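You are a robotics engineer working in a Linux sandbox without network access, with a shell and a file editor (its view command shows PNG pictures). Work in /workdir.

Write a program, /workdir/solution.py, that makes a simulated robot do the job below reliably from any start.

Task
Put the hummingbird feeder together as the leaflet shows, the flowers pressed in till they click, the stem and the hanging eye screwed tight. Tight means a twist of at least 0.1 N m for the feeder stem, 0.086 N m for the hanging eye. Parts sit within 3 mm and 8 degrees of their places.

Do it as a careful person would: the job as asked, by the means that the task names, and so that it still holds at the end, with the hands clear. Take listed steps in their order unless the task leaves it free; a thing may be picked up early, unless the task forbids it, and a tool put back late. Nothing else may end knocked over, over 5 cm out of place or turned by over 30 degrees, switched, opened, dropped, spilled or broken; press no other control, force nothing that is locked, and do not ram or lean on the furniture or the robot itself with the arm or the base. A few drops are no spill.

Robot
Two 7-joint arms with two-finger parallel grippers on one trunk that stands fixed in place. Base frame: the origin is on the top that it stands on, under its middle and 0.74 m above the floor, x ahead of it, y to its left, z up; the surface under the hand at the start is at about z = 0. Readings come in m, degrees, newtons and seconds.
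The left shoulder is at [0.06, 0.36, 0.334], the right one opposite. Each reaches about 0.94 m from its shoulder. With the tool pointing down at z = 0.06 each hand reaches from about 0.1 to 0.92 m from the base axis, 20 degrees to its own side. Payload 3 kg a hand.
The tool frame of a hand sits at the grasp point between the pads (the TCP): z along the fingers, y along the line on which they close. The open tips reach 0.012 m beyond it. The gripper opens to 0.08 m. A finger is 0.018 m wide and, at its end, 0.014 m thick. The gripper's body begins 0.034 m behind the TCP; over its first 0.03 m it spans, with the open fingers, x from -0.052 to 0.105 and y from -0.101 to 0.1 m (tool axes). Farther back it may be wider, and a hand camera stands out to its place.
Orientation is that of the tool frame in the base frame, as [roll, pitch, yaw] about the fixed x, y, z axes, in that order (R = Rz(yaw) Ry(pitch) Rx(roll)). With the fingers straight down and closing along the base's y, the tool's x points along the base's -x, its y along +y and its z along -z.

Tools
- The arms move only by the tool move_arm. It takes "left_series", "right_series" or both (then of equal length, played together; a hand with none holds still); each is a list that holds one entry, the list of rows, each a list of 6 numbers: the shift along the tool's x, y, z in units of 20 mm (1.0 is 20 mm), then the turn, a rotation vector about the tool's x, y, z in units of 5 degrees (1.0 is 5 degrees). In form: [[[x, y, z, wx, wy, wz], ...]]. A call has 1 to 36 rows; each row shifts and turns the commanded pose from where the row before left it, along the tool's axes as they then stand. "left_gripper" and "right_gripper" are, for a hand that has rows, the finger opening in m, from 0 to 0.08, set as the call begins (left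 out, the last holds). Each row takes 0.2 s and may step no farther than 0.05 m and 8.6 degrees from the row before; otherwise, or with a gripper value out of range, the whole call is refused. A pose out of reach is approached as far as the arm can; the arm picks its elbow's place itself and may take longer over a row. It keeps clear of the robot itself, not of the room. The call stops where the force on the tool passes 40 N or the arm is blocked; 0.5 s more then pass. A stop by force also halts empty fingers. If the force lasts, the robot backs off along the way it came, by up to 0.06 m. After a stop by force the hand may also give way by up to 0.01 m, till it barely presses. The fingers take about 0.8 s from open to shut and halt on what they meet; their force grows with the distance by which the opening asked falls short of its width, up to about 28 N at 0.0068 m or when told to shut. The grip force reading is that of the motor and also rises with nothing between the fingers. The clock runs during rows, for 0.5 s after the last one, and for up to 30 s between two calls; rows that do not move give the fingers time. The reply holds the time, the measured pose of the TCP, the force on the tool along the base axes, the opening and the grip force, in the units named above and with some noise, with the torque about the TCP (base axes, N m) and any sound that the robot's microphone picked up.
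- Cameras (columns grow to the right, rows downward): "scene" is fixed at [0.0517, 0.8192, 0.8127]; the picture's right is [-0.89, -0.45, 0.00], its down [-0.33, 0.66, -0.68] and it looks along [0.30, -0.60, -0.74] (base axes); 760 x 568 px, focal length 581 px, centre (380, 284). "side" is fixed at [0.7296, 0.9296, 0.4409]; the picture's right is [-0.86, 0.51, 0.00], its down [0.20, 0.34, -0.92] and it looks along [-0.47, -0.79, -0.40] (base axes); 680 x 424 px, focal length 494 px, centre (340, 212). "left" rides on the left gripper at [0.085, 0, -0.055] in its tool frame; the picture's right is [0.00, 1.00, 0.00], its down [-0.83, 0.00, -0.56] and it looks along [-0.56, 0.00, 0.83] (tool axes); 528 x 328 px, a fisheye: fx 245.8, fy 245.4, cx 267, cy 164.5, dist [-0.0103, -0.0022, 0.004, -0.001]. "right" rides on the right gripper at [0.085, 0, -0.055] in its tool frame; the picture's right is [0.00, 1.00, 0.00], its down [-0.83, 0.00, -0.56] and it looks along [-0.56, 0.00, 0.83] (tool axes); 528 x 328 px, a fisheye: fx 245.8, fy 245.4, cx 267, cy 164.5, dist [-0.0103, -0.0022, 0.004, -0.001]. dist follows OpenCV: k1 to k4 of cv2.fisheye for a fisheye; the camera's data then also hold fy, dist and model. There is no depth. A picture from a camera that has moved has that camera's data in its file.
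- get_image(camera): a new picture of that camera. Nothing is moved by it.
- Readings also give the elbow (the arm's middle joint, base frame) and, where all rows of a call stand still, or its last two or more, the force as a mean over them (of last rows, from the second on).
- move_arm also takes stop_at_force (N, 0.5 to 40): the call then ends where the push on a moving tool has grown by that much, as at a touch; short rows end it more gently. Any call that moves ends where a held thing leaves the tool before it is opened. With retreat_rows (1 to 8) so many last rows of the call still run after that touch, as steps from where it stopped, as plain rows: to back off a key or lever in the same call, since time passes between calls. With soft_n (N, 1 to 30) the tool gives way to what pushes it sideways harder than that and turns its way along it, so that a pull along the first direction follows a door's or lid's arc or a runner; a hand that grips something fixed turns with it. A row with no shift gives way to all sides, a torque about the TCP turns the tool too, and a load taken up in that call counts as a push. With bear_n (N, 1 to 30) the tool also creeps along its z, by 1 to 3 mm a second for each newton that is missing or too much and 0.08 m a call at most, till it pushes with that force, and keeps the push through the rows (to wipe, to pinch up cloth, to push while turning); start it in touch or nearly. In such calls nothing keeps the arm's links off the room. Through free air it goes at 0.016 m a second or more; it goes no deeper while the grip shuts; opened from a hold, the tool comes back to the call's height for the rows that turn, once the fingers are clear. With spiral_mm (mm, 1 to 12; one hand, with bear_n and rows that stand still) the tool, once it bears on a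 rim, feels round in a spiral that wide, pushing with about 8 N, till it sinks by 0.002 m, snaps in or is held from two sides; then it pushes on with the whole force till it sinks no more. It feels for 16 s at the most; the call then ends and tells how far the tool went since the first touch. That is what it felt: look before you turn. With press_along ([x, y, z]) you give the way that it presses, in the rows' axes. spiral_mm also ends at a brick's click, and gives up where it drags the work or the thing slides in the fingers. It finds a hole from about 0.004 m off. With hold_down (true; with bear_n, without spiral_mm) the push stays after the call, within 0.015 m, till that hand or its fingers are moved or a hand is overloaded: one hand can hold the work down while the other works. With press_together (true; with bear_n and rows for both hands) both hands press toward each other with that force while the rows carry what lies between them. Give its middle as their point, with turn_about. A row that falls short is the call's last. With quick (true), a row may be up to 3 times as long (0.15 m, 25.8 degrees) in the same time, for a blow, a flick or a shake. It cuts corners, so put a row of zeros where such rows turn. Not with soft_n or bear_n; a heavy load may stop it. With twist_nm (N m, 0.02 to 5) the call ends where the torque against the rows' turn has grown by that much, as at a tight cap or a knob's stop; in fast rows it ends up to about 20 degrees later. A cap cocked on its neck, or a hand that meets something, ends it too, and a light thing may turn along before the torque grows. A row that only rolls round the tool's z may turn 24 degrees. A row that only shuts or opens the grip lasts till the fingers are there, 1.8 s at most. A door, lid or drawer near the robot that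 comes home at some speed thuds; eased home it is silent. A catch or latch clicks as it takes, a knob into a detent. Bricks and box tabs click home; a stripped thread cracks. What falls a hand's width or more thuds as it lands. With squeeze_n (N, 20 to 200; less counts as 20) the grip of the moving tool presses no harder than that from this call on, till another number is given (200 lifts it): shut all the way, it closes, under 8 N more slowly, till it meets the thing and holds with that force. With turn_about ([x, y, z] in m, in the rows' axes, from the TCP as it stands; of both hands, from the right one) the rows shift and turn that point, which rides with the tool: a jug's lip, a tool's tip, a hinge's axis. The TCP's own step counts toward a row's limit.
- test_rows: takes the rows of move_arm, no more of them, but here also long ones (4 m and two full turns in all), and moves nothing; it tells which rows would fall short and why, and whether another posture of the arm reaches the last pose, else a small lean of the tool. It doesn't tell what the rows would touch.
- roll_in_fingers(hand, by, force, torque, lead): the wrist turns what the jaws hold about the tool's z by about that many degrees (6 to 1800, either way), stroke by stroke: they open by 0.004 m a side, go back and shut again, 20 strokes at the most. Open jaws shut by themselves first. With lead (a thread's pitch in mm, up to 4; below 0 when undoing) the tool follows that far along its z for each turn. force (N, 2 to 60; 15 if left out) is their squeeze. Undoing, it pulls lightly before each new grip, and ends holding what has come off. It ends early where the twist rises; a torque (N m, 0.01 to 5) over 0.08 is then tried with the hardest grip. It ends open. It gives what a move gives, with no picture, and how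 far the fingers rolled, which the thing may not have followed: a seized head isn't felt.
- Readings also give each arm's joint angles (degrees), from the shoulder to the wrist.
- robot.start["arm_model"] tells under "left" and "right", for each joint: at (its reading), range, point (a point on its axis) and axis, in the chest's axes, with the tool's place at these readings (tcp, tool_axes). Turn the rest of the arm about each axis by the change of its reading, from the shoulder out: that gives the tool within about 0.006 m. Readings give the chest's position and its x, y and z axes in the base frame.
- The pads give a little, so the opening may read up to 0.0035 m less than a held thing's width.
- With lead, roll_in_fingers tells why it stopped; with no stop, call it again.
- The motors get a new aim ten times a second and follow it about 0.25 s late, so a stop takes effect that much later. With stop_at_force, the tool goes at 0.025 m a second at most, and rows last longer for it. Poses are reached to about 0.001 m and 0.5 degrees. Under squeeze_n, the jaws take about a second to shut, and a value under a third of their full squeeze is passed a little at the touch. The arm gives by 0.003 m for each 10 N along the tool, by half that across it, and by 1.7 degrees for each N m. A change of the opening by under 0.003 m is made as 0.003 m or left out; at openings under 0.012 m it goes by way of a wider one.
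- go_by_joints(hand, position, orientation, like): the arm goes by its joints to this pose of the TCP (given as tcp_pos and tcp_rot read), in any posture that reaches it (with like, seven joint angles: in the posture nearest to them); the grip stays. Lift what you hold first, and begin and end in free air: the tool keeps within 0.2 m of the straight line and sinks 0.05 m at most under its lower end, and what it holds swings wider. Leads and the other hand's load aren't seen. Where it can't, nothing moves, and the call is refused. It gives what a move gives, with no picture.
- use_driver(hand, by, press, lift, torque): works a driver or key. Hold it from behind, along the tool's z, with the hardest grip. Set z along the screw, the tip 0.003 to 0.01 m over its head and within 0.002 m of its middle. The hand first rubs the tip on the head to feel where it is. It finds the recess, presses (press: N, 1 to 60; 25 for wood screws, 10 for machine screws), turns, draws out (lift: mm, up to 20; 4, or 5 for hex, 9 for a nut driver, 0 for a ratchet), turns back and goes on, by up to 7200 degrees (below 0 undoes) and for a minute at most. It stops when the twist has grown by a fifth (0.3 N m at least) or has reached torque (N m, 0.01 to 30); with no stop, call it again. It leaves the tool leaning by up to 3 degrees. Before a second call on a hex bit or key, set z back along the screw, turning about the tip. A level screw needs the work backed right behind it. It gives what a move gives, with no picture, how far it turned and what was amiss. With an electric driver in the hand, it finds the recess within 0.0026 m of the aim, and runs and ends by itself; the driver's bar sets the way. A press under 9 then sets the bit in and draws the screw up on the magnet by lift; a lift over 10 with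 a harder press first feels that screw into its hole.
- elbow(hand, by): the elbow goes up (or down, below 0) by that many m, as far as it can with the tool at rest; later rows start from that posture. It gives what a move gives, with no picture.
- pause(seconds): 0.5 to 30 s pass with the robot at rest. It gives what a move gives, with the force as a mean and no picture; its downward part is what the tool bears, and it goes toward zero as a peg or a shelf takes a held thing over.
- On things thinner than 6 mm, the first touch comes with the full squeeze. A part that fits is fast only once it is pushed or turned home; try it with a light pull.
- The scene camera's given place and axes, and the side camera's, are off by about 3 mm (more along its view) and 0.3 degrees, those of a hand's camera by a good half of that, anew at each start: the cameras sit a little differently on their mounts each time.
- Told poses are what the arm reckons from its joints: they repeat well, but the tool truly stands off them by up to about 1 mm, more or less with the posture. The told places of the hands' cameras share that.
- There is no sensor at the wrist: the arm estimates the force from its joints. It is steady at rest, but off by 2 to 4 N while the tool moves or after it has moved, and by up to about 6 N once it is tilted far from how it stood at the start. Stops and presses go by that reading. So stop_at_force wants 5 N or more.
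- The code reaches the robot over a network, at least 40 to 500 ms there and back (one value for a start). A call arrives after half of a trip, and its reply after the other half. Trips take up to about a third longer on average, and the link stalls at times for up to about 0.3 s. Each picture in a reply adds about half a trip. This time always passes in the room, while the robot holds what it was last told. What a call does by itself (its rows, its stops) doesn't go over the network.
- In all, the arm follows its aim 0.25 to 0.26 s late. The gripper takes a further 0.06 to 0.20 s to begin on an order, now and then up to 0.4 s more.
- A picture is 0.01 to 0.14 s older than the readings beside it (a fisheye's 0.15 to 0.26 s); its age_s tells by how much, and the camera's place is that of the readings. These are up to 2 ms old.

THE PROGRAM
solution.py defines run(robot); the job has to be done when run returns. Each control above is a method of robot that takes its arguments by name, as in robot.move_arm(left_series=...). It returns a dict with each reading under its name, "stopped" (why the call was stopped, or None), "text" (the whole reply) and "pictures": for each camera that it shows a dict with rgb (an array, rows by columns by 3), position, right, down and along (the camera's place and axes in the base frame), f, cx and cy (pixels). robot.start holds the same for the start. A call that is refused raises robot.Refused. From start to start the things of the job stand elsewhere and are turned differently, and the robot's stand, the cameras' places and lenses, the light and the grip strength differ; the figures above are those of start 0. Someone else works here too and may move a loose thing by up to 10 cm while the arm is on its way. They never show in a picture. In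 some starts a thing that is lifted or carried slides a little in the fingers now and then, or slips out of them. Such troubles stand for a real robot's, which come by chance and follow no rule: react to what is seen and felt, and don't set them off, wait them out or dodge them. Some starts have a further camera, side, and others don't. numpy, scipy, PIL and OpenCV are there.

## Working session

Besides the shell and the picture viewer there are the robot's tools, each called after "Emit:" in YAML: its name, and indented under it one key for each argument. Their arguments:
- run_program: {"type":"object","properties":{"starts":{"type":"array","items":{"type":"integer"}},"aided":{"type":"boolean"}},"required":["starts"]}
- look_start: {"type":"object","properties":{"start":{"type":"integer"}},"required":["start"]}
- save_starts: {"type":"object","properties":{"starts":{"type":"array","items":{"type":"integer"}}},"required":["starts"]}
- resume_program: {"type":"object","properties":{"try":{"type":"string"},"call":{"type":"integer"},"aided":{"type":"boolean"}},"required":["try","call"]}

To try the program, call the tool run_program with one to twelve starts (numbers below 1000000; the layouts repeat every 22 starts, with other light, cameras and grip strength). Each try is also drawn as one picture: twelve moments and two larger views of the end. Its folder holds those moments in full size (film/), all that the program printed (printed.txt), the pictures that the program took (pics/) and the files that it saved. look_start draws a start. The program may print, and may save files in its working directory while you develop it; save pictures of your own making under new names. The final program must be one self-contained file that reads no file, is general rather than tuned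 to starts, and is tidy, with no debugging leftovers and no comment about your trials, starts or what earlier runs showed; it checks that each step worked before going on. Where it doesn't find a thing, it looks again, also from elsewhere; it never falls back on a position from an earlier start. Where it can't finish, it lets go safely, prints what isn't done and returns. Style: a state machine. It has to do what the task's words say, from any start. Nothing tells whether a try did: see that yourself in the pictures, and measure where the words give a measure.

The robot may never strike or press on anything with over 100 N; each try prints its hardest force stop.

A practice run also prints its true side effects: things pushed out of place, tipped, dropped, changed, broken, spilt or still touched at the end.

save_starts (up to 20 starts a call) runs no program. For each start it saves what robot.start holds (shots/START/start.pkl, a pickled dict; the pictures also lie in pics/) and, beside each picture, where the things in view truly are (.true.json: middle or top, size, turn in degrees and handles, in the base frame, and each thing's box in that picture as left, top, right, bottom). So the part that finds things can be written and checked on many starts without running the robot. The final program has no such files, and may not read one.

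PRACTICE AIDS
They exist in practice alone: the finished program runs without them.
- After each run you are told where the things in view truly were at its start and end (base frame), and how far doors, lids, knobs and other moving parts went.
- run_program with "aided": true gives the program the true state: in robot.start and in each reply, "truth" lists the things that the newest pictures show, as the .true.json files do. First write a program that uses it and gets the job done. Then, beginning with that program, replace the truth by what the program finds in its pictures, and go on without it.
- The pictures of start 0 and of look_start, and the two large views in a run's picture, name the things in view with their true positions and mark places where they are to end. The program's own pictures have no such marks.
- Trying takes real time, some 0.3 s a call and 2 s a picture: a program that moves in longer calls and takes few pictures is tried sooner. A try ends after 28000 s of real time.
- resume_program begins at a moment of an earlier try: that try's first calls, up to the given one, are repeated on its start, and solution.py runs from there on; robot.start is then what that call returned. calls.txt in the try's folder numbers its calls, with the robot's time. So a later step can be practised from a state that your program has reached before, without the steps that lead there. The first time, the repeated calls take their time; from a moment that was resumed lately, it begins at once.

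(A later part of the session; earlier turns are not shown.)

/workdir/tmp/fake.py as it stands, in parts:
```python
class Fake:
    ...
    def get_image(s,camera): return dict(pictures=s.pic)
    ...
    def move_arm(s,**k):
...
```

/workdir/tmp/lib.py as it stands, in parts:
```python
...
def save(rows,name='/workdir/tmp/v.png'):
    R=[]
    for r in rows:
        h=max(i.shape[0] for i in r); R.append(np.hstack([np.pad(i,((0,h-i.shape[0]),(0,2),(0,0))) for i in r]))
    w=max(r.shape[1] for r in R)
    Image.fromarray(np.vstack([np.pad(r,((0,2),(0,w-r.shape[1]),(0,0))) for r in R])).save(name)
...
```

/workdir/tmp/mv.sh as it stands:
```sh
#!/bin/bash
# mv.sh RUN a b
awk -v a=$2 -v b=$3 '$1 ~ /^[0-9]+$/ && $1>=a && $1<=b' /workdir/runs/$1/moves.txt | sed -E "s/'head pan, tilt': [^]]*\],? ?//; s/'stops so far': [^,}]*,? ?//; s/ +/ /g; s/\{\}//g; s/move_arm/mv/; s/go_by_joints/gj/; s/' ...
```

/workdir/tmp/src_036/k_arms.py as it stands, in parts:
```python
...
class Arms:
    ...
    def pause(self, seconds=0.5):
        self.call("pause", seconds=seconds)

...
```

View /workdir/tmp/v.png

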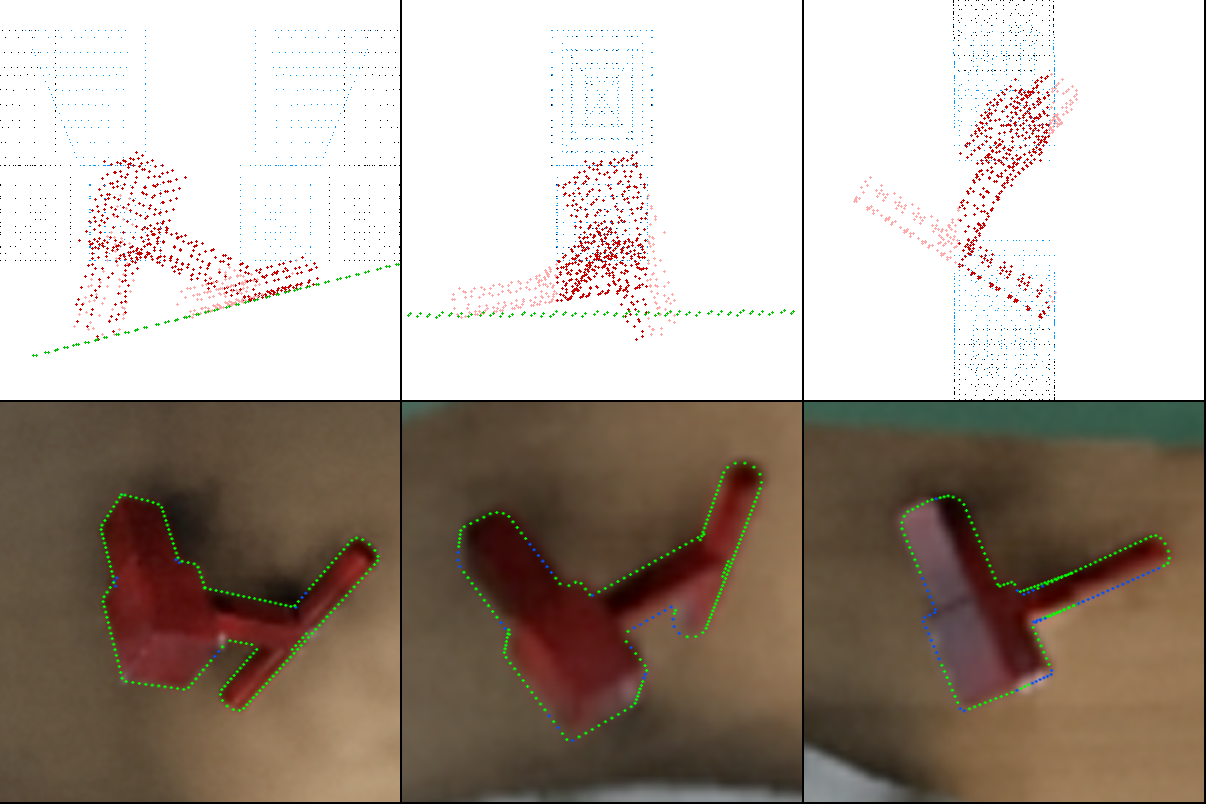

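```bash
cd /workdir; for d in runs/03[3-9]_* runs/040_*; do grep -h "passed its limit" $d/moves.txt 2>/dev/null | python -c "
import sys,re
for l in sys.stdin:
    m=re.search(r'passed its limit at (\d+) N',l)
    print('$d'[5:],m and m[1],l[:150].split(' stopped')[0])
"; done
```

```text
033_start116 40 138 move_arm right {'stop_at_force': 10} [207.2 110.4  48.3] F [ 1.4 -0.6  2.1] M [0.13 0.   0.03] gap 12.3 32.8
033_start127 40 322 move_arm left {'stop_at_force': 10} [343.   19.8  64.4] F [ 0.2 -0.5  0.7] M [-0.04  0.01  0.21] gap 13.0 25.7
033_start127 40 356 move_arm left {'stop_at_force': 10} [343.9  18.7  64.7] F [ 2.   0.3 -1.1] M [-0.05  0.02 -0.15] gap 13.0 26.1
033_start127 40 361 move_arm left {'stop_at_force': 10} [346.2  14.1  64.4] F [0.  1.2 2.7] M [-0.16  0.03 -0.06] gap 13.0 26.1
033_start127 40 370 move_arm left {'stop_at_force': 10} [347.   16.2  64.6] F [-0.3 -0.2  0.1] M [-0.2  -0.17 -0.01] gap 13.0 26.0
033_start127 40 381 move_arm left {'stop_at_force': 10} [342.6  18.7  58.1] F [1.7 0.5 3.4] M [-0.2   0.07  0.14] gap 13.0 26.2
033_start131 40 374 move_arm right {'stop_at_force': 10} [419.8 196.3  65.2] F [0.  0.3 1.5] M [-0.08 -0.21  0.01] gap 12.9 39.4
033_start131 40 432 move_arm right {'stop_at_force': 10} [422.4 201.5  65.3] F [0.7 0.9 1.4] M [-0.12 -0.09  0.01] gap 12.9 38.6
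033_start131 40 443 move_arm right {'stop_at_force': 10} [421.5 200.6  65.3] F [-0.5 -0.8  3. ] M [-0.1  -0.02 -0.11] gap 12.9 39.2
033_start131 40 457 move_arm right {'stop_at_force': 10} [425.8 203.5  65.3] F [-0.5  0.7  0.6] M [ 0.02  0.05 -0.04] gap 12.9 39.0
033_start131 40 467 move_arm right {'stop_at_force': 10} [423.8 201.   65.2] F [-0.1 -0.6  1.1] M [ 0.06 -0.11  0.12] gap 12.9 38.9
033_start131 40 472 move_arm right {'stop_at_force': 10} [430.2 202.6  65.2] F [ 0.6 -0.1  2.6] M [-0.04 -0.04  0.02] gap 12.9 39.6
034_start2 40 55 move_arm right {'stop_at_force': 10} [333.4 -85.4  46. ] F [-0.9  1.3 -0.7] M [-0.03 -0.19  0.19] gap 12.1 44.1
034_start20 40 281 move_arm right {'squeeze_n': 200, 'right_gripper': 0.0} [ 199.  -125.9   27.1] F [0.8 4.3 0. ] M [-0.79  0.2  -0.08] gap 12.4 29.3
035_start220 40 472 move_arm left {'stop_at_force': 10} [222.4  60.6  65. ] F [ 0.1 -0.4  0.9] M [ 0.03  0.01 -0.04] gap 12.6 44.0
035_start224 40 930 move_arm right {'right_gripper': 0.04} [348.9 206.3 213.8] F [ 0.7  0.1 -1.8] M [ 0.23 -0.09  0.03] gap 39.6 0.1
035_start229 40 438 move_arm left {'stop_at_force': 10} [275.1 207.9  66.3] F [1.1 0.7 0. ] M [-0.08  0.19  0.21] gap 12.9 29.6
035_start229 66 446 move_arm left {'stop_at_force': 10} [274.7 209.3  65.6] F [0.3 0.7 2.7] M [-0.19  0.09  0.17] gap 12.9 29.1
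035_start231 40 605 move_arm right {'stop_at_force': 10} [ 301.9 -224.5   70.8] F [ 0.3  0.  -1.3] M [ 0.07 -0.05  0.02] gap 12.3 41.9
035_start232 40 402 move_arm right {'squeeze_n': 200, 'right_gripper': 0.0} [ 197.8 -454.6   27.7] F [-0.9  0.   6.1] M [ 0.1  -0.14  0.  ] gap 16.3 42.3
036_start321 40 74 move_arm right {'squeeze_n': 200, 'right_gripper': 0.0} [ 523.7 -195.9   16.7] F [-1.3 -2.3  4.2] M [ 0.14 -0.07  0.03] gap 6.0 27.2
040_start340 86 213 move_arm right {'squeeze_n': 200, 'right_gripper': 0.0} [ 193.1 -474.1   29.6] F [ 2.6 -3.5  5.6] M [ 0.34 -0.17  0.02] gap 16.0 36.8
040_start340 40 478 move_arm left {'left_gripper': 0.0213} [263.5 -65.2  63.3] F [-2.3 -1.5  0.6] M [ 0.17 -0.15  0.06] gap 15.2 0.2
```

```bash
cd /workdir; sed -n '/^588 /,/^593 /p' runs/040_start330/texts.txt | grep -E "^5|right_|stop" | cut -c1-260; tmp/mv.sh 040_start330 676 684 200; tmp/mv.sh 040_start330 757 765 200; cat src/e_room.py
```

```text
588 t: 906.8
right_tcp_pos: [0.2763, -0.3566, 0.1764]
right_tcp_rot: [-179.1, -42.3, 165.6]
right_ft_force: [1.8, 0.9, -2.1]
right_wrist_torque: [-0.03, 0.33, 0.18]
right_finger_gap: 0.0061
right_gripper_force: 42.7
right_joint angles: [0.4, -13.8, -4.7, 159.7, 5.2, 76.0, 7.0]
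right_elbow: [0.0641, -0.3671, 0.6611]
589 t: 908.0
right_tcp_pos: [0.2764, -0.3565, 0.1761]
right_tcp_rot: [-179.0, -42.2, 165.6]
right_ft_force: [1.9, 0.8, -1.9]
right_mean force: [1.94, 0.83, -1.99]
right_wrist_torque: [-0.03, 0.29, 0.16]
right_finger_gap: 0.0061
right_gripper_force: 42.8
right_joint angles: [0.4, -13.8, -4.7, 159.8, 5.2, 75.9, 7.0]
right_elbow: [0.0641, -0.3671, 0.6611]
591 t: 910.9
right_tcp_pos: [0.2458, -0.3704, 0.1795]
right_tcp_rot: [180.0, -41.2, 165.5]
right_ft_force: [2.7, 2.2, 0.4]
right_wrist_torque: [-0.07, 0.21, 0.09]
right_finger_gap: 0.0059
right_gripper_force: 42.8
right_joint angles: [-1.9, -20.9, -6.3, 165.5, 2.8, 76.2, 5.9]
right_elbow: [0.0239, -0.368, 0.659]
stopped in row 2 (right hand): the force on the tool changed by as much as was asked; the commanded pose now lies on the row's line, as far along as the tool got
592 t: 912.1
right_tcp_pos: [0.2447, -0.3701, 0.2497]
right_tcp_rot: [-179.8, -41.3, 165.5]
right_ft_force: [1.2, -0.4, -2.7]
right_wrist_torque: [0.23, 0.37, 0.04]
right_finger_gap: 0.0059
right_gripper_force: 42.7
right_joint angles: [-2.3, -31.4, -5.7, 161.3, 2.4, 90.9, 7.5]
right_elbow: [-0.035, -0.364, 0.6469]
593 t: 913.3
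677 gj right  [ 276.7 -355.6 266.4] F [ 0.9 0.5 -0.9] M [ 0.01 0.26 -0.03] gap 6.1 43.0 
678 gj right  [ 277.2 -355.9 176.7] F [ 0.2 0.4 -1.3] M [ 0.11 0.33 -0.04] gap 6.1 42.7 
679 pause {seconds: 0.5} 
681 mv right {stop_at_force: 12} [ 244.2 -370.8 179. ] F [ 2.1 1.3 -0.4] M [ 0. 0.25 -0.06] gap 6.1 42.7 stopped in row 2 (right hand): the force on the tool changed by as muc {stopped in row 2 (right
682 mv right  [ 244.1 -371.3 249.5] F [ 1.1 1. -2.8] M [0.02 0.27 0.01] gap 6.1 42.5 
683 pause {seconds: 0.5} 
758 gj right  [ 277.8 -355.5 265.2] F [ 1.5 1.7 -1.8] M [-0.03 0.3 -0.1 ] gap 5.9 42.8 
759 gj right  [ 278.3 -355.9 175. ] F [-0.2 0.9 0. ] M [-0.16 0.14 0.02] gap 5.9 43.3 
760 pause {seconds: 0.5} 
762 mv right {stop_at_force: 12} [ 246.8 -369.9 177. ] F [5.6 0.9 0.7] M [ 0.19 0.16 -0.14] gap 5.9 42.6 stopped in row 2 (right hand): the force on the tool changed by as muc {stopped in row 2 (right
763 mv right  [ 245.4 -368.7 245.5] F [ 0. 0.3 -1.9] M [-0.03 0.22 -0.06] gap 5.9 42.8 
764 pause {seconds: 0.5} 


# --------------------------------------------------------------------------------------------
# The room: what stands where, and how much space the robot has
# --------------------------------------------------------------------------------------------

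WIDE_OPEN = 0.08
HORIZON = 0.05

FOOT = Shape("pale", [Solid([(x, s * y, z) for s in (-1, 1) for x, y, z in (
    (72, 30, 0), (50, 62, 0), (0, 85, 0), (-110, 97, 0), (-155, 70, 0), (-155, 70, 15),
    (-110, 97, 15), (-110, 60, 85), (72, 25, 60), (40, 60, 60), (0, 75, 60), (55, 22, 142),
    (22, 55, 142), (-22, 55, 142), (-55, 22, 142))])], spacing=50)
MAST = Shape("dark", [lathe([(52, 0), (52, 48)], 12), box((-90, 55), (-35, 35), (48, 105)),
                      Solid(np.concatenate([circle(20, 100, 8), circle(20, 900, 8, (-148, 0))]))],
             spacing=50)
FIXTURES = [(MAST, np.eye(4)), *((FOOT, shift(SHOULDER[0], y)) for y in (-0.36, 0.36))]

# Balls (x, y, z, radius in mm) that cover each link of the right arm, in the link's frame.
LINK_BALLS = [
    [(0, 0, -170, 60), (0, 0, -120, 62), (0, -30, -55, 62), (0, -70, 0, 62), (0, -20, 0, 62)],
    [(0, 0, 30, 62), (0, 0, 70, 62), (0, -60, 30, 60), (0, -120, 0, 62), (0, -170, 0, 62)],
    [(0, 0, -100, 62), (20, 10, -50, 58), (82, 60, 0, 56), (82, 20, 0, 56)],
    [(0, 0, 20, 56), (0, 0, 60, 56), (-45, 30, 30, 56), (-82, 60, 0, 58), (-82, 100, 0, 60)],
    [(0, 0, -220, 60), (0, 50, -180, 50), (0, 80, -140, 36), (0, 85, -105, 36), (0, 88, -65, 38),
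     (0, 72, 0, 58), (0, 45, 0, 58)],
    [(0, 0, 0, 52), (45, 0, 0, 50), (88, 30, 0, 52), (88, -10, 0, 50)],
    [(0, 0, 70, 50), (0, 58, 82, 32), (0, -58, 82, 32)]]
BALL_LINK = np.repeat(np.arange(7), [len(balls) for balls in LINK_BALLS])
ARM_BALLS = {"right": np.concatenate(LINK_BALLS) * MM}
ARM_BALLS["left"] = ARM_BALLS["right"] @ MIRROR

PALM_BODY = Shape("pale", [Solid([(s * x, t * y, z) for s in (-1, 1) for t in (-1, 1) for x, y, z in
                                  ((20, 98, -34), (23, 102, -40), (31, 102, -100))])], spacing=50)
PALM = Shape("pale", [
    *PALM_BODY.solids, box((-54, -25), (-17, 17), (-82, -44)), box((75, 112), (-17, 17), (-85, -47)),
    Solid([(x, y, z) for y in (-8, 8) for x, z in ((28, -98), (28, -80), (80, -78), (80, -60))]),
    lathe([(45, -150), (45, -100)], 12)], spacing=9)
PALM_BALLS = np.array([*((0, y, -54, 28) for y in range(-80, 81, 20)),
                       *((0, y, -78, 36) for y in range(-72, 73, 24)),
                       (-38, 0, -63, 28), (93, 0, -66, 30), (52, 0, -80, 17)]) * MM
FINGER = Shape("dark", [
    box((-9, 9), (0, 14), (-7, 12)),
    Solid([(x, y, z) for x in (-10, 10) for y, z in ((3, -7), (16, -7), (3, -34), (27, -34))])],
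    spacing=3.5)
FINGER_SHADOW = Shape("dark", [Solid([(x, y, z) for x in (-11, 12) for y, z in (
    (-0.3, -36), (-0.3, 12.5), (15, 12.5), (29, -36))])], spacing=50)
FINGER_BALLS = np.array([(0, 7, 2, 14), (0, 13, -20, 18)]) * MM

# The robot itself keeps these balls of a hand this far from the axes of its shoulders.
GUARDED_BALLS = np.array([(0, -74, -52, 34), (0, 74, -52, 34), (86, 0, -71, 29), (0, 0, -64, 58),
                          (0, -24, -2, 22), (0, 24, -2, 22)]) * MM
SHOULDER_BERTH = 0.102


def finger_poses(opening):
    return [turn(2, a) @ shift(y=opening / 2) for a in (0, 180)]


def hand_shapes(T, opening):
    return [(PALM, T), *((FINGER, T @ F) for F in finger_poses(opening))]


def as_balls(points, radius):
    return np.column_stack([points, np.full(len(points), radius)])


def carried(T, balls):
    """The balls where this pose, or each of a stack of poses, puts them."""
    centres = apply(T, balls[:, :3])
    return np.concatenate([centres, np.broadcast_to(balls[:, 3:], centres.shape[:-1] + (1,))], -1)


@lru_cache
def hand_skin(opening):
    """Points all over the hand; those of the palm carry a margin."""
    return np.concatenate([as_balls(PALM.cloud, 3 * MM),
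                           *(as_balls(apply(F, FINGER.cloud), 0) for F in finger_poses(opening))])


def robot_balls(hand, joints, opening, load=None):
    """The balls of the arm, and those of the hand with its load (shape, pose in the tool)."""
    frames = link_frames(hand, joints)
    arm = [carried(frames[..., link, :, :], ARM_BALLS[hand][BALL_LINK == link])
           for link in range(7)]
    balls = [PALM_BALLS, *(carried(F, FINGER_BALLS) for F in finger_poses(opening))]
    if load:
        balls.append(as_balls(apply(load[1], thinned(load[0].cloud, 0.02)), 8 * MM))
    return np.concatenate(arm, axis=-2), carried(frames[..., 7, :, :], np.concatenate(balls))


def ball_gap(a, b):
    """The least gap between two sets of balls."""
    square_sum = (np.sum(a[..., :3] ** 2, axis=-1)[..., :, None]
                  + np.sum(b[..., :3] ** 2, axis=-1)[..., None, :])
    apart = np.sqrt(np.maximum(square_sum - 2 * a[..., :3] @ np.swapaxes(b[..., :3], -1, -2), 0))
    return (apart - a[..., :, None, 3] - b[..., None, :, 3]).min(axis=(-1, -2))


def shape_gap(balls, obstacles):
    """The least gap between the balls and any of the (shape, pose) pairs, up to the horizon."""
    centres, radii = balls[..., :3].reshape(-1, 3), balls[..., 3].reshape(-1)
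    gap = np.full(len(radii), HORIZON)
    low, high = centres.min(axis=0), centres.max(axis=0)
    reach = HORIZON + radii.max()
    for shape, T in obstacles:
        corners = apply(T, shape.corners)
        start, end = corners.min(axis=0) - reach, corners.max(axis=0) + reach
        if (start < high).all() and (end > low).all():
            near = np.flatnonzero(((centres > start) & (centres < end)).all(axis=1))
            if len(near):
                gap[near] = np.minimum(
                    gap[near], shape.distance(apply(inv(T), centres[near])) - radii[near])
    return gap.reshape(balls.shape[:-1]).min(axis=-1)


def shoulder_gap(T):
    """How much nearer to a shoulder's axis the robot would let the tool come."""
    x, y, z, radius = np.moveaxis(carried(T, GUARDED_BALLS), -1, 0)
    offsets = [x - SHOULDER[0], np.abs(y) + SHOULDER[1], np.maximum(z - 0.25, 0)]
    return (np.linalg.norm(offsets, axis=0) - radius).min(axis=-1) - SHOULDER_BERTH


class Space:
    """The obstacles that one arm has to keep clear of."""

    def __init__(self, hand, obstacles, wall, other_arm, other_hand):
        self.hand, self.obstacles, self.wall = hand, list(obstacles), wall
        self.other_arm, self.other_hand = other_arm, list(other_hand)

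    def room_gap(self, balls, more=()):
        level = np.minimum(balls[..., 2], self.wall - balls[..., 0]) - balls[..., 3]
        return np.minimum(level.min(axis=-1),
                          shape_gap(balls, FIXTURES + self.obstacles + self.other_hand + list(more)))

    def hand_gap(self, poses, opening, more=()):
        """The space round the hand itself, to about a millimetre."""
        return self.room_gap(carried(np.asarray(poses), hand_skin(opening)), more)

    def arm_gap(self, joints, opening, load=None, whole=True):
        """The space round the arm, roughly; unless whole, the hand may come close to things."""
        arm, hand = robot_balls(self.hand, joints, opening, load)
        moving, forearm = arm[..., BALL_LINK >= 2, :], arm[..., BALL_LINK >= 4, :]
        both = np.concatenate([moving, hand], axis=-2)
        return np.min([self.room_gap(both) if whole else self.room_gap(moving) - 0.01,
                       ball_gap(both, self.other_arm) - 0.01,
                       ball_gap(hand, arm[..., BALL_LINK <= 4, :]),
                       ball_gap(forearm, arm[..., BALL_LINK <= 1, :]) + 0.008,
                       shoulder_gap(tool_pose(self.hand, joints)) + 0.004], axis=0)

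    def crowding(self, joints):
        """A cost for postures that bring the arm near the other one."""
        arm, hand = robot_balls(self.hand, joints, WIDE_OPEN)
        return 12 * np.maximum(0.12 - ball_gap(np.concatenate([arm, hand], axis=-2),
                                               self.other_arm), 0)
```

```bash
cd /workdir; cat tmp/z_dev.py; cat tmp/build.sh; cat > solution.py <<'E'
import numpy as np
from scipy.spatial.transform import Rotation
def run(robot):
    s=robot.start
    def show(r): print(np.round(np.array(r['right_tcp_pos'])*1000,1),r['right_tcp_rot'],r['right_ft_force'],r.get('right_mean force'),r['right_wrist_torque'],r['right_joint angles'],r['right_finger_gap'],r['stopped'],'REACH' if 'out of reach' in r['text'] else '')
    r=robot.pause(seconds=0.5); show(r)
    R=Rotation.from_euler('xyz',r['right_tcp_rot'],degrees=True).as_matrix()
    d=R.T@np.array([-0.93,-0.37,0])
    robot.get_image(camera='right')
    for i in range(9):
        r=robot.move_arm(right_series=[[[*(d*0.25),0,0,0],[0]*6,[0]*6]]); show(r)
        if np.linalg.norm(r['right_ft_force'])>12: break
    print(r['text'])
    for c in ('right','scene','side'):
        try: robot.get_image(camera=c)
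        except Exception as e: print(e)
E
```

```text
# ---- dev harness
import pickle, time, io, base64, zlib, traceback, os
np.set_printoptions(precision=2, suppress=True, linewidth=200)
NAMED = {k: v for k, v in list(globals().items()) if isinstance(v, (Shape, Part))}
for _p in (PERCHES, FLOWERS, COVERS, STEMS, GUARDS, BEADS, MOATS, EYES):
    NAMED.update({f"{_p.name}#{i}": g for i, g in enumerate(_p.grips)})
for _k, _t in (("stemthread", STEM_THREAD), ("eyethread", EYE_THREAD)):
    NAMED.update({f"{_k}#{i}": g for i, g in enumerate(_t.running + _t.firm)})
NAMED.update({f"step{i}": s for i, s in enumerate(STEPS)}); NAMED.update({f"state{s.name}": s for s in State})
CLASSES = {k: v for k, v in list(globals().items()) if isinstance(v, type) and v.__module__ == Job.__module__}
NAMED.update(CLASSES)
IDS = {id(v): k for k, v in NAMED.items()}
class _P(pickle.Pickler):
    def persistent_id(self, o):
        if DEV.get("robot") is not None and o is DEV["robot"]: return "robot"
        if id(o) in IDS: return IDS[id(o)]
        if isinstance(o, View): return ("view", dict(o.__dict__, rgb=o.rgb.astype(np.uint8), cues={}))
        if isinstance(o, dict) and "pictures" in o and o["pictures"]: return ("dict", {k: v for k, v in o.items() if k != "pictures"})
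class _U(pickle.Unpickler):
    def persistent_load(self, k):
        if k == "robot": return DEV.get("robot")
        if isinstance(k, tuple):
            if k[0] == "dict": return k[1]
            v = View.__new__(View); v.__dict__.update(k[1]); v.rgb = v.rgb.astype(np.float32); return v
        return NAMED[k]
def dumps(o): f = io.BytesIO(); _P(f).dump(o); return f.getvalue()
def loads(b): return _U(io.BytesIO(b)).load()
DEV = dict(n=0, t=0, job=None)
def log(*a):
    if DEV.get("robot") is None: return print(*a)
    with open("log.txt", "a") as f: print(f"[{DEV['n']} {DEV['t']:.0f}s]", *a, file=f)
def keep(tag, o):
    if DEV.get("robot") is None: return
    with open("events.pkl", "ab") as f: pickle.dump((DEV["n"], tag, dumps(o)), f)
_call = Arms.call
def _logged(self, control, **kw):
    try: r = _call(self, control, **kw)
    except Setback as e:
        log("REFUSED", e, kw.get("hand"), self.joints(kw["hand"]) if "hand" in kw else "", np.round(kw.get("like", 0))); raise
    DEV["n"] += 1; DEV["t"] = r.get("t", DEV["t"])
    if r.get("truth"): DEV["truth"] = r["truth"]
    if control == "test_rows" and "fall short" in r["text"]: log("TEST", r["text"][:200])
    if control not in ("get_image", "test_rows"):
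        h = kw.get("hand") or next((x for x in HANDS if x + "_series" in kw), None)
        opts = {k: (round(v, 4) if isinstance(v, float) else v) for k, v in kw.items() if k not in ("hand", "position", "orientation", "like") and "series" not in k}
        extra = {k: v for k, v in r.items() if k not in ("t", "text", "pictures", "truth", "stopped") and "joints allow" not in k and not any(k.endswith(e) for e in ("tcp_pos", "tcp_rot", "ft_force", "wrist_torque", "finger_gap", "gripper_force", "joint angles", "elbow", "mean force")) and not k.startswith("chest")}
        with open("moves.txt", "a") as f:
            print(DEV["n"], control, h or "", opts, *((np.array(r[h + "_tcp_pos"]) * 1000, "F", np.array(r[h + "_ft_force"]), "M", np.array(r[h + "_wrist_torque"]), "gap %.1f" % (r[h + "_finger_gap"] * 1000), r[h + "_gripper_force"]) if h else ()), (r["stopped"] or "")[:70], extra or "", file=f)
        with open("texts.txt", "a") as f: print(DEV["n"], r.get("text"), file=f)
    return r
Arms.call = _logged
_refine = refine
def refine(fits, views, blockers=(), *a, **k):
    r = _refine(fits, views, blockers, *a, **k)
    job = DEV["job"]
    if job and job.state.name in ("ALIGN", "CHECK", "FETCH", "HAND_OVER", "INSERT", "START_THREAD", "SCREW", "RELEASE", "RAKE", "TIGHTEN", "CHECK_SCREW") and fits[0].stiffness[0, 0] != 1 / (8 * MM):
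        log("  fit", *(f"| {IDS.get(id(f.shape))} d{f.drift()[:3] * 1000} r{np.degrees(f.drift()[3:])} sup{f.supports} n{f.counts}" for f in fits))
        keep("fit", (fits, views, blockers))
    return r
def _wrap(name):
    inner = getattr(Job, name)
    def method(self):
        keep("state " + name, self); c = time.process_time()
        try:
            nxt = inner(self)
        except Exception as e:
            DEV.setdefault("setbacks", []).append(f"{DEV['n']} {name}: {e}")
            log(name.upper(), "SETBACK", e, "" if isinstance(e, Setback) else traceback.format_exc()); raise
        log(name.upper(), "->", nxt.name, (self.thing.part.name, self.thing.centre.round(3), "tilt %.0f" % angle(self.thing.T[:3, 2], UP)) if name == "inspect" and self.thing else (self.hand if name == "fetch" else ""), "cpu %.0f" % (time.process_time() - c))
        return nxt
    setattr(Job, name, method)
def instrument():
    for s in State:
        if hasattr(Job, s.name.lower()): _wrap(s.name.lower())
_survey = World.survey
def _survey2(self, views, *a, **k):
    keep("survey", views); r = _survey(self, views, *a, **k)
    log("  survey", [(t.part.name[-6:], *(t.centre[:2] * 1000).round().astype(int).tolist()) for t in self.loose]); return r
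World.survey = _survey2
SNAP = None
def run(robot):
    DEV["robot"] = robot; instrument()
    if SNAP:
        DEV["n"] = SNAP[0]; job = loads(zlib.decompress(base64.b64decode(SNAP[1]))); job.arms.readings.update(robot.start)
    else:
        job = Job(robot)
    DEV["job"] = job
    try:
        job.run()
    except Exception:
        log(traceback.format_exc()); print(traceback.format_exc()[-400:])
    keep("state end", job)
    print("seated", len(job.world.seated), "t %.0f" % DEV["t"], "cpu %.0f" % time.process_time(), [x[:70] for x in DEV.get("setbacks", [])[:5]], len(DEV.get("setbacks", [])))

_play = Arms.play
def _play2(self, hand, poses, opening=None, **o):
    ok = _play(self, hand, poses, opening, **o)
    if ok and DEV.get("robot") is not None:
        D = self.tool(hand) @ inv(poses[-1])
        with open("moves.txt", "a") as f: print("      off aim", (self.tool(hand)[:3, 3] - poses[-1][:3, 3]) * 1000, np.degrees(rotvec(D[:3, :3])), file=f)
    return ok
Arms.play = _play2


def _yaws(self, tag):
    if not (DEV.get("robot") is not None and DEV["robot"].start.get("truth")): return
    keep_ = self.arms.reply, self.arms.resting
    self.arms.call('get_image', camera='scene'); self.arms.reply, self.arms.resting = keep_
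    y = {t['name'].split()[-1]: (t['yaw'], t['centre']) for t in DEV['truth'] if t['name'] in ('feeder basin', 'feeder stem', 'hanging eye')}
    s = ['TRUE', tag]
    if 'basin' in y: s += ['basin %.1f' % y['basin'][0], 'off', (np.array(y['basin'][1][:2]) - self.world.basin[:2, 3]) * 1000, 'dyaw %.1f' % wrap(y['basin'][0] - heading(self.world.basin[:, 0]), 90)]
    if 'stem' in y and 'basin' in y: s += ['stem-basin %.1f z %.4f' % (wrap(y['stem'][0] - y['basin'][0]), y['stem'][1][2])]
    if 'eye' in y and 'stem' in y and self.step.part is EYES: s += ['eye-stem %.1f z %.4f' % (wrap(y['eye'][0] - y['stem'][0]), y['eye'][1][2])]
    log(*s)
_stroke = Job.stroke
def _stroke2(self, axis, degrees, push, **o):
    if self.state is State.START_THREAD: _yaws(self, 'engage')
    r = _stroke(self, axis, degrees, push, **o)
    _yaws(self, 'stroke %.0f/%.0f grip %.0f' % (r, degrees, self.arms.readings[self.hand + '_gripper_force'])); return r
Job.stroke = _stroke2
#!/bin/bash
# usage: build.sh [extra files] -> solution.py ; SNAP="try call" embeds the state saved at that call
cd /workdir; cat src/[a-y]_*.py "$@" > solution.py
if [ -n "$SNAP" ]; then python - $SNAP >> solution.py <<'PY'
import sys,pickle,zlib,base64
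f=open(f'/workdir/runs/{sys.argv[1]}/events.pkl','rb'); got=None
try:
    while True:
        n,tag,b=pickle.load(f)
        if n==int(sys.argv[2]) and tag.startswith('state') and (len(sys.argv)<4 or sys.argv[3] in tag) and got is None: got=(tag,b)
except EOFError: pass
print('SNAP =',(int(sys.argv[2]),base64.b64encode(zlib.compress(got[1])).decode())); print(got[0],file=sys.stderr)
PY
fi
python -m py_compile solution.py && wc -l solution.py
```

Emit:
resume_program:
  try: "040_start330"
  call: 590

```text
start 330: the program ran to its end; ended at 920 s after 13 calls; force stops 0; side effects: hb stem is still touched; picture: runs/041_start330/film.png
truly, at the start (base frame, m): feeder basin middle [0.214, 0.117, 0.032], turned -170.0 degrees; feeder cover middle [0.22, 0.371, 0.011], turned -176.0 degrees; perch middle [0.338, -0.113, 0.026], turned -90.0 degrees; perch middle [0.484, -0.134, 0.009], turned -71.0 degrees; perch middle [0.408, -0.378, 0.009], turned -153.0 degrees; perch middle [0.342, -0.37, 0.014], turned 53.0 degrees; rain guard middle [0.411, 0.348, 0.024], turned -76.0 degrees; bead middle [0.464, 0.543, 0.009], turned 73.0 degrees; ant moat middle [0.287, 0.542, 0.015], turned -139.0 degrees; feeding flower middle [0.447, 0.06, 0.012], turned 130.0 degrees; feeding flower middle [0.176, -0.184, 0.012], turned 155.0 degrees; feeding flower middle [0.169, -0.317, 0.012], turned -168.0 degrees; feeding flower middle [0.424, -0.007, 0.012], turned -10.0 degrees; feeder stem middle [0.408, -0.168, 0.081], turned -90.0 degrees; hanging eye middle [0.567, 0.463, 0.012], turned 135.0 degrees; leaflet middle [0.631, 0.031, 0.133], turned -91.0 degrees
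truly, at the end (base frame, m): feeder basin middle [0.214, 0.117, 0.032], turned -170.0 degrees; feeder cover middle [0.214, 0.118, 0.045], turned -170.0 degrees; perch middle [0.233, 0.015, 0.028], turned -80.0 degrees; perch middle [0.195, 0.219, 0.028], turned 100.0 degrees; perch middle [0.112, 0.098, 0.028], turned -170.0 degrees; perch middle [0.315, 0.136, 0.028], turned 10.0 degrees; rain guard middle [0.411, 0.348, 0.024], turned -76.0 degrees; bead middle [0.464, 0.543, 0.009], turned 73.0 degrees; ant moat middle [0.287, 0.542, 0.015], turned -139.0 degrees; feeding flower middle [0.266, 0.127, 0.044], turned 140.0 degrees; feeding flower middle [0.162, 0.109, 0.044], turned -60.0 degrees; feeding flower middle [0.169, -0.317, 0.012], turned -168.0 degrees; feeding flower middle [0.223, 0.066, 0.044], turned 50.0 degrees; feeder stem middle [0.213, -0.362, 0.14], turned 0.0 degrees; hanging eye middle [0.567, 0.463, 0.012], turned 135.0 degrees; drying block middle [0.335, -0.205, 0.013], turned -90.0 degrees
[ 276.8 -356.8  176. ] [-179.0, -42.2, 165.6] [2.0, 1.0, -1.9] [1.91, 0.84, -1.93] [-0.05, 0.3, 0.19] [0.4, -13.8, -4.7, 159.8, 5.2, 75.9, 7.0] 0.0061 None 
[ 272.6 -358.4  175.9] [-179.0, -42.3, 165.6] [2.1, 1.0, -0.8] [2.1, 0.81, -0.84] [0.0, 0.33, 0.17] [0.2, -14.5, -4.9, 160.5, 4.8, 75.9, 6.9] 0.0061 None 
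[ 267.2 -360.3  176.3] [-179.0, -42.3, 165.6] [2.0, 0.2, -1.0] [1.95, 0.11, -0.85] [0.11, 0.38, 0.09] [-0.1, -15.5, -5.0, 161.4, 4.5, 76.0, 6.8] 0.0059 None 
[ 263.2 -361.6  176.1] [-179.0, -42.2, 165.6] [1.7, 0.5, -0.5] [1.61, 0.43, -0.46] [0.13, 0.36, 0.13] [-0.3, -16.1, -5.2, 162.0, 4.2, 75.9, 6.7] 0.0059 None 
[ 258.1 -363.6  176.5] [-179.0, -42.2, 165.6] [0.8, 0.6, -0.6] [0.79, 0.67, -0.54] [0.13, 0.24, 0.02] [-0.6, -17.1, -5.3, 162.9, 3.8, 76.1, 6.6] 0.0059 None 
[ 253.4 -365.9  176.1] [-179.0, -42.3, 165.6] [0.7, 0.7, -0.8] [0.73, 0.59, -0.79] [0.13, 0.26, -0.02] [-0.9, -17.8, -5.5, 163.6, 3.4, 76.1, 6.4] 0.0059 None 
[ 249.1 -367.8  176.3] [-179.2, -42.1, 165.6] [3.8, 1.3, -0.4] [3.33, 1.62, -0.46] [0.19, 0.24, -0.02] [-1.2, -18.8, -5.8, 164.5, 3.0, 76.0, 6.2] 0.0059 None 
[ 247.2 -369.2  177.4] [-179.4, -41.6, 165.6] [8.7, 0.3, 2.2] [8.77, 0.38, 2.31] [0.25, 0.09, -0.15] [-1.5, -19.8, -6.0, 165.0, 2.8, 76.1, 6.1] 0.0059 None 
[ 244.2 -371.3  179.4] [-179.8, -41.5, 165.5] [12.3, 0.7, 5.9] [12.27, 0.63, 5.8] [0.34, 0.08, -0.3] [-1.9, -20.9, -6.3, 165.5, 2.6, 76.4, 5.9] 0.0059 None 
t: 919.7
left_tcp_pos: [0.3472, 0.5798, 0.3702]
left_tcp_rot: [-180.0, -29.1, -180.0]
left_ft_force: [0.7, -1.5, -0.2]
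left_mean force: [0.63, -1.48, -0.27]
left_wrist_torque: [0.03, 0.01, -0.2]
left_finger_gap: 0.08
left_gripper_force: 0.0
left_joint angles: [-36.9, -18.3, 6.8, 130.7, -12.4, 92.8, -28.7]
left_elbow: [0.0489, 0.3389, 0.6601]
right_tcp_pos: [0.2442, -0.3713, 0.1794]
right_tcp_rot: [-179.8, -41.5, 165.5]
right_ft_force: [12.3, 0.7, 5.9]
right_mean force: [12.27, 0.63, 5.8]
right_wrist_torque: [0.34, 0.08, -0.3]
right_finger_gap: 0.0059
right_gripper_force: 43.0
right_joint angles: [-1.9, -20.9, -6.3, 165.5, 2.6, 76.4, 5.9]
right_elbow: [0.0241, -0.3681, 0.659]
right joints allow a turn about the tool's z of: [120.0, -270.0]
chest position: [0.0001, -0.0, 0.3342]
chest axes: [[1.0, 0.0, 0.0], [0.0, 1.0, 0.0], [0.0, 0.0, 1.0]]
```

```bash
cd /workdir; ls runs/041_start330/pics; python - <<'E'
from PIL import Image
import glob
f=sorted(glob.glob('runs/041_start330/pics/*.png'))[-3:]
ims=[Image.open(x).convert('RGB') for x in f]; print(f)
W=Image.new('RGB',(1600,1100))
x=0
for i in ims:
    if i.size[0]<600: W.paste(i.resize((i.size[0]*2,i.size[1]*2)),(0,0))
    else: W.paste(i,(x,560 if 0 else 660)); x+=i.size[0]
W.save('tmp/v.png')
E
```

```text
645_right.json
645_right.png
647_right.json
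647_right.png
656_right.json
656_right.png
657_scene.json
657_scene.png
658_side.json
658_side.png
['runs/041_start330/pics/656_right.png', 'runs/041_start330/pics/657_scene.png', 'runs/041_start330/pics/658_side.png']
```

View /workdir/tmp/v.png

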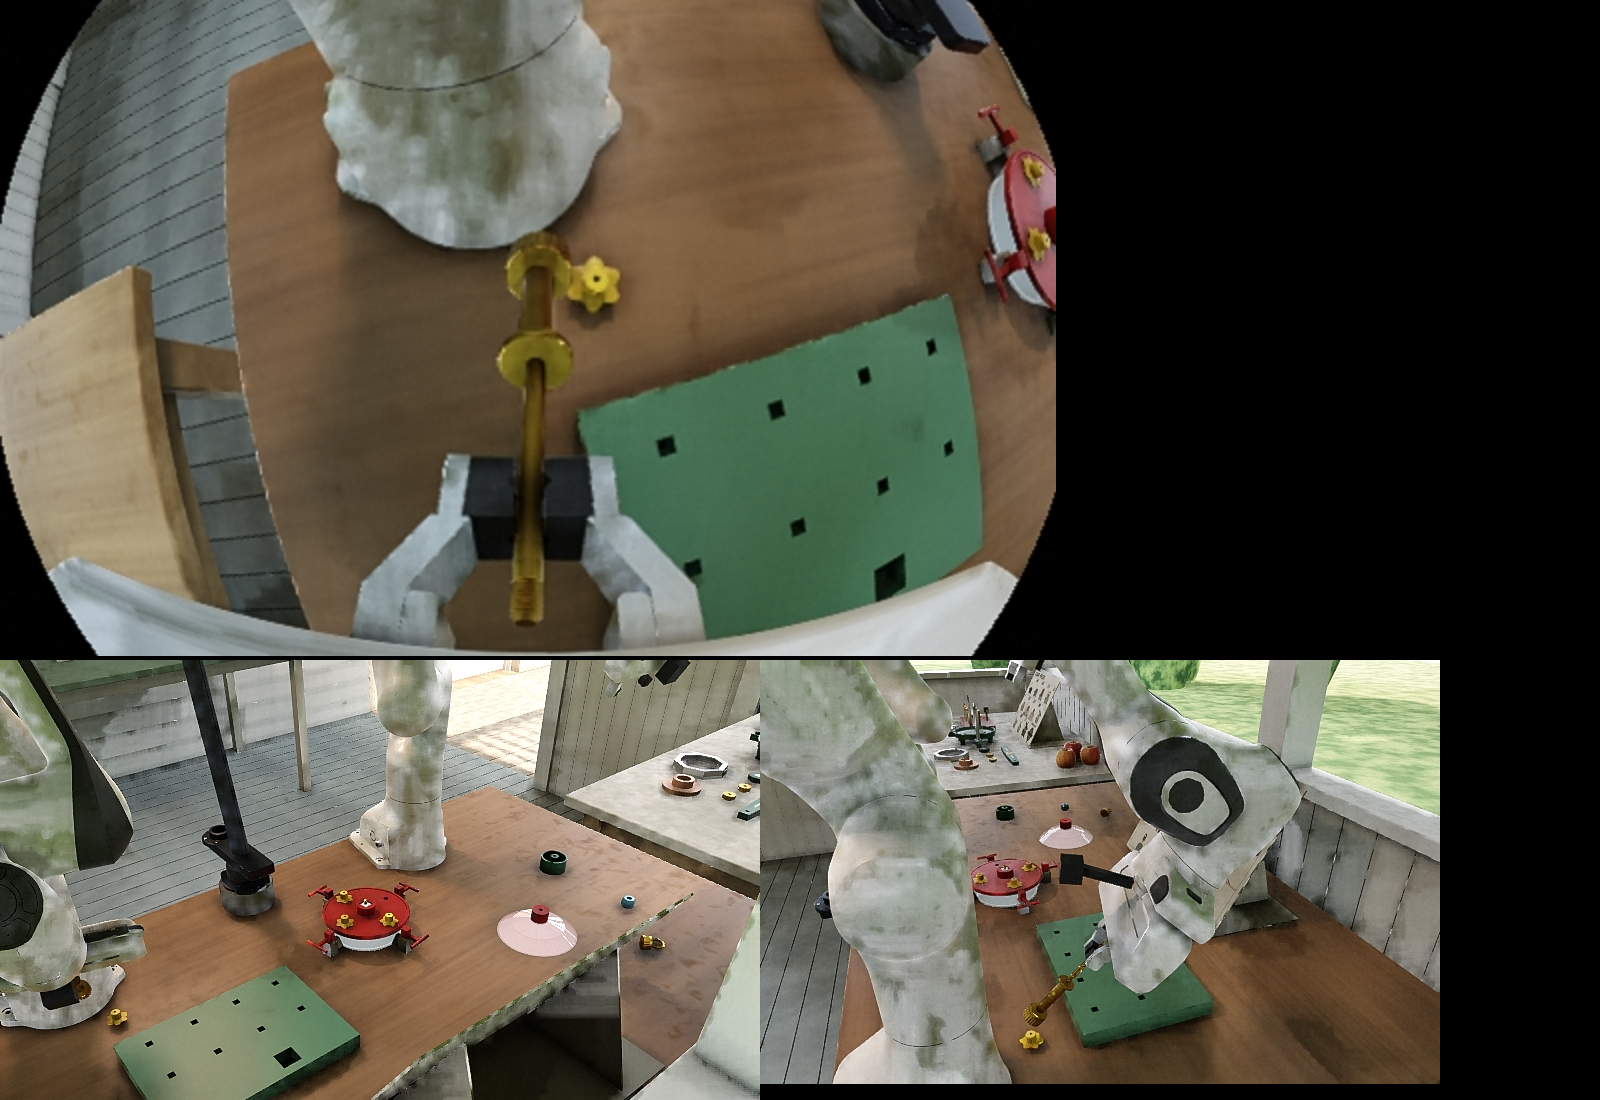

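```bash
cd /workdir; cat > solution.py <<'E'
import numpy as np
from scipy.spatial.transform import Rotation
def run(robot):
    r=robot.pause(seconds=0.5)
    R=Rotation.from_euler('xyz',r['right_tcp_rot'],degrees=True).as_matrix()
    aim=np.array(r['right_tcp_pos'])
    ring=np.array([(0.0127*np.cos(a),0.0127*np.sin(a),z) for a in np.arange(0,6.3,.1) for z in (0.110,0.126)])
    def go(d,n=1):
        nonlocal aim
        r=robot.move_arm(right_series=[[[*(R.T@np.array(d)/0.02/n),0,0,0]]*n+[[0]*6,[0]*6]]); aim=aim+d
        if r['stopped'] or 'out of reach' in r['text']: aim=np.array(r['right_tcp_pos']); print('short',r['stopped'])
        return r
    def nut(r):
        Q=Rotation.from_euler('xyz',r['right_tcp_rot'],degrees=True).as_matrix()
        p=ring@Q.T+r['right_tcp_pos']; d=np.hypot(p[:,0]-0.06,p[:,1]+0.36); k=d.argmin(); return (p[k]*1000).round(),round(d[k]*1000,1)
    home=aim.copy()
    for dy,dz in ((-0.03,0),(-0.03,-0.035),(-0.03,-0.065),(-0.075,-0.065),(-0.075,0),(-0.03,0.05)):
        go(home+(0,dy,dz)-aim,4); r=go(np.array([-0.015,0,0]),1); f0=np.array(r['right_mean force'])
        for i in range(18):
            r=go(np.array([-0.003,0,0])); f=np.array(r['right_mean force'])-f0
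            if np.linalg.norm(f)>5: break
        print(dy,dz,i,nut(r),f.round(1),r['right_joint angles'][3])
        go(np.array([0.04,0,0]),2)
E
```

```text
(no output)
```

Emit:
resume_program:
  try: "040_start330"
  call: 590

```text
start 330: the program ran to its end; ended at 1033 s after 95 calls; force stops 0; side effects: hb stem is still touched; picture: runs/042_start330/film.png
truly, at the start (base frame, m): feeder basin middle [0.214, 0.117, 0.032], turned -170.0 degrees; feeder cover middle [0.22, 0.371, 0.011], turned -176.0 degrees; perch middle [0.338, -0.113, 0.026], turned -90.0 degrees; perch middle [0.484, -0.134, 0.009], turned -71.0 degrees; perch middle [0.408, -0.378, 0.009], turned -153.0 degrees; perch middle [0.342, -0.37, 0.014], turned 53.0 degrees; rain guard middle [0.411, 0.348, 0.024], turned -76.0 degrees; bead middle [0.464, 0.543, 0.009], turned 73.0 degrees; ant moat middle [0.287, 0.542, 0.015], turned -139.0 degrees; feeding flower middle [0.447, 0.06, 0.012], turned 130.0 degrees; feeding flower middle [0.176, -0.184, 0.012], turned 155.0 degrees; feeding flower middle [0.169, -0.317, 0.012], turned -168.0 degrees; feeding flower middle [0.424, -0.007, 0.012], turned -10.0 degrees; feeder stem middle [0.408, -0.168, 0.081], turned -90.0 degrees; hanging eye middle [0.567, 0.463, 0.012], turned 135.0 degrees; leaflet middle [0.631, 0.031, 0.133], turned -91.0 degrees
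truly, at the end (base frame, m): feeder basin middle [0.214, 0.117, 0.032], turned -170.0 degrees; feeder cover middle [0.214, 0.118, 0.045], turned -170.0 degrees; perch middle [0.233, 0.015, 0.028], turned -80.0 degrees; perch middle [0.195, 0.219, 0.028], turned 100.0 degrees; perch middle [0.112, 0.098, 0.028], turned -170.0 degrees; perch middle [0.315, 0.136, 0.028], turned 10.0 degrees; rain guard middle [0.411, 0.348, 0.024], turned -76.0 degrees; bead middle [0.464, 0.543, 0.009], turned 73.0 degrees; ant moat middle [0.287, 0.542, 0.015], turned -139.0 degrees; feeding flower middle [0.266, 0.127, 0.044], turned 140.0 degrees; feeding flower middle [0.162, 0.109, 0.044], turned -60.0 degrees; feeding flower middle [0.169, -0.317, 0.012], turned -168.0 degrees; feeding flower middle [0.223, 0.066, 0.044], turned 50.0 degrees; feeder stem middle [0.241, -0.38, 0.181], turned -3.0 degrees; hanging eye middle [0.567, 0.463, 0.012], turned 135.0 degrees; drying block middle [0.335, -0.205, 0.013], turned -90.0 degrees
-0.03 0 5 (array([ 156., -368.,   91.]), np.float64(96.0)) [ 6.7 -0.7  3.6] 164.7
-0.03 -0.035 6 (array([ 154., -368.,   57.]), np.float64(94.3)) [ 7.2 -0.4  4.3] 166.1
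-0.03 -0.065 16 (array([ 122., -367.,   26.]), np.float64(62.1)) [5.2 0.4 3. ] 171.7
-0.075 -0.065 17 (array([ 116., -403.,   26.]), np.float64(70.9)) [-0.8 -1.   1.3] 170.2
-0.075 0 16 (array([ 120., -404.,   91.]), np.float64(74.6)) [ 3.9 -0.8  3.2] 168.8
-0.03 0.05 10 (array([ 135., -369.,  142.]), np.float64(75.4)) [ 4.2 -4.3  2.2] 165.2
```

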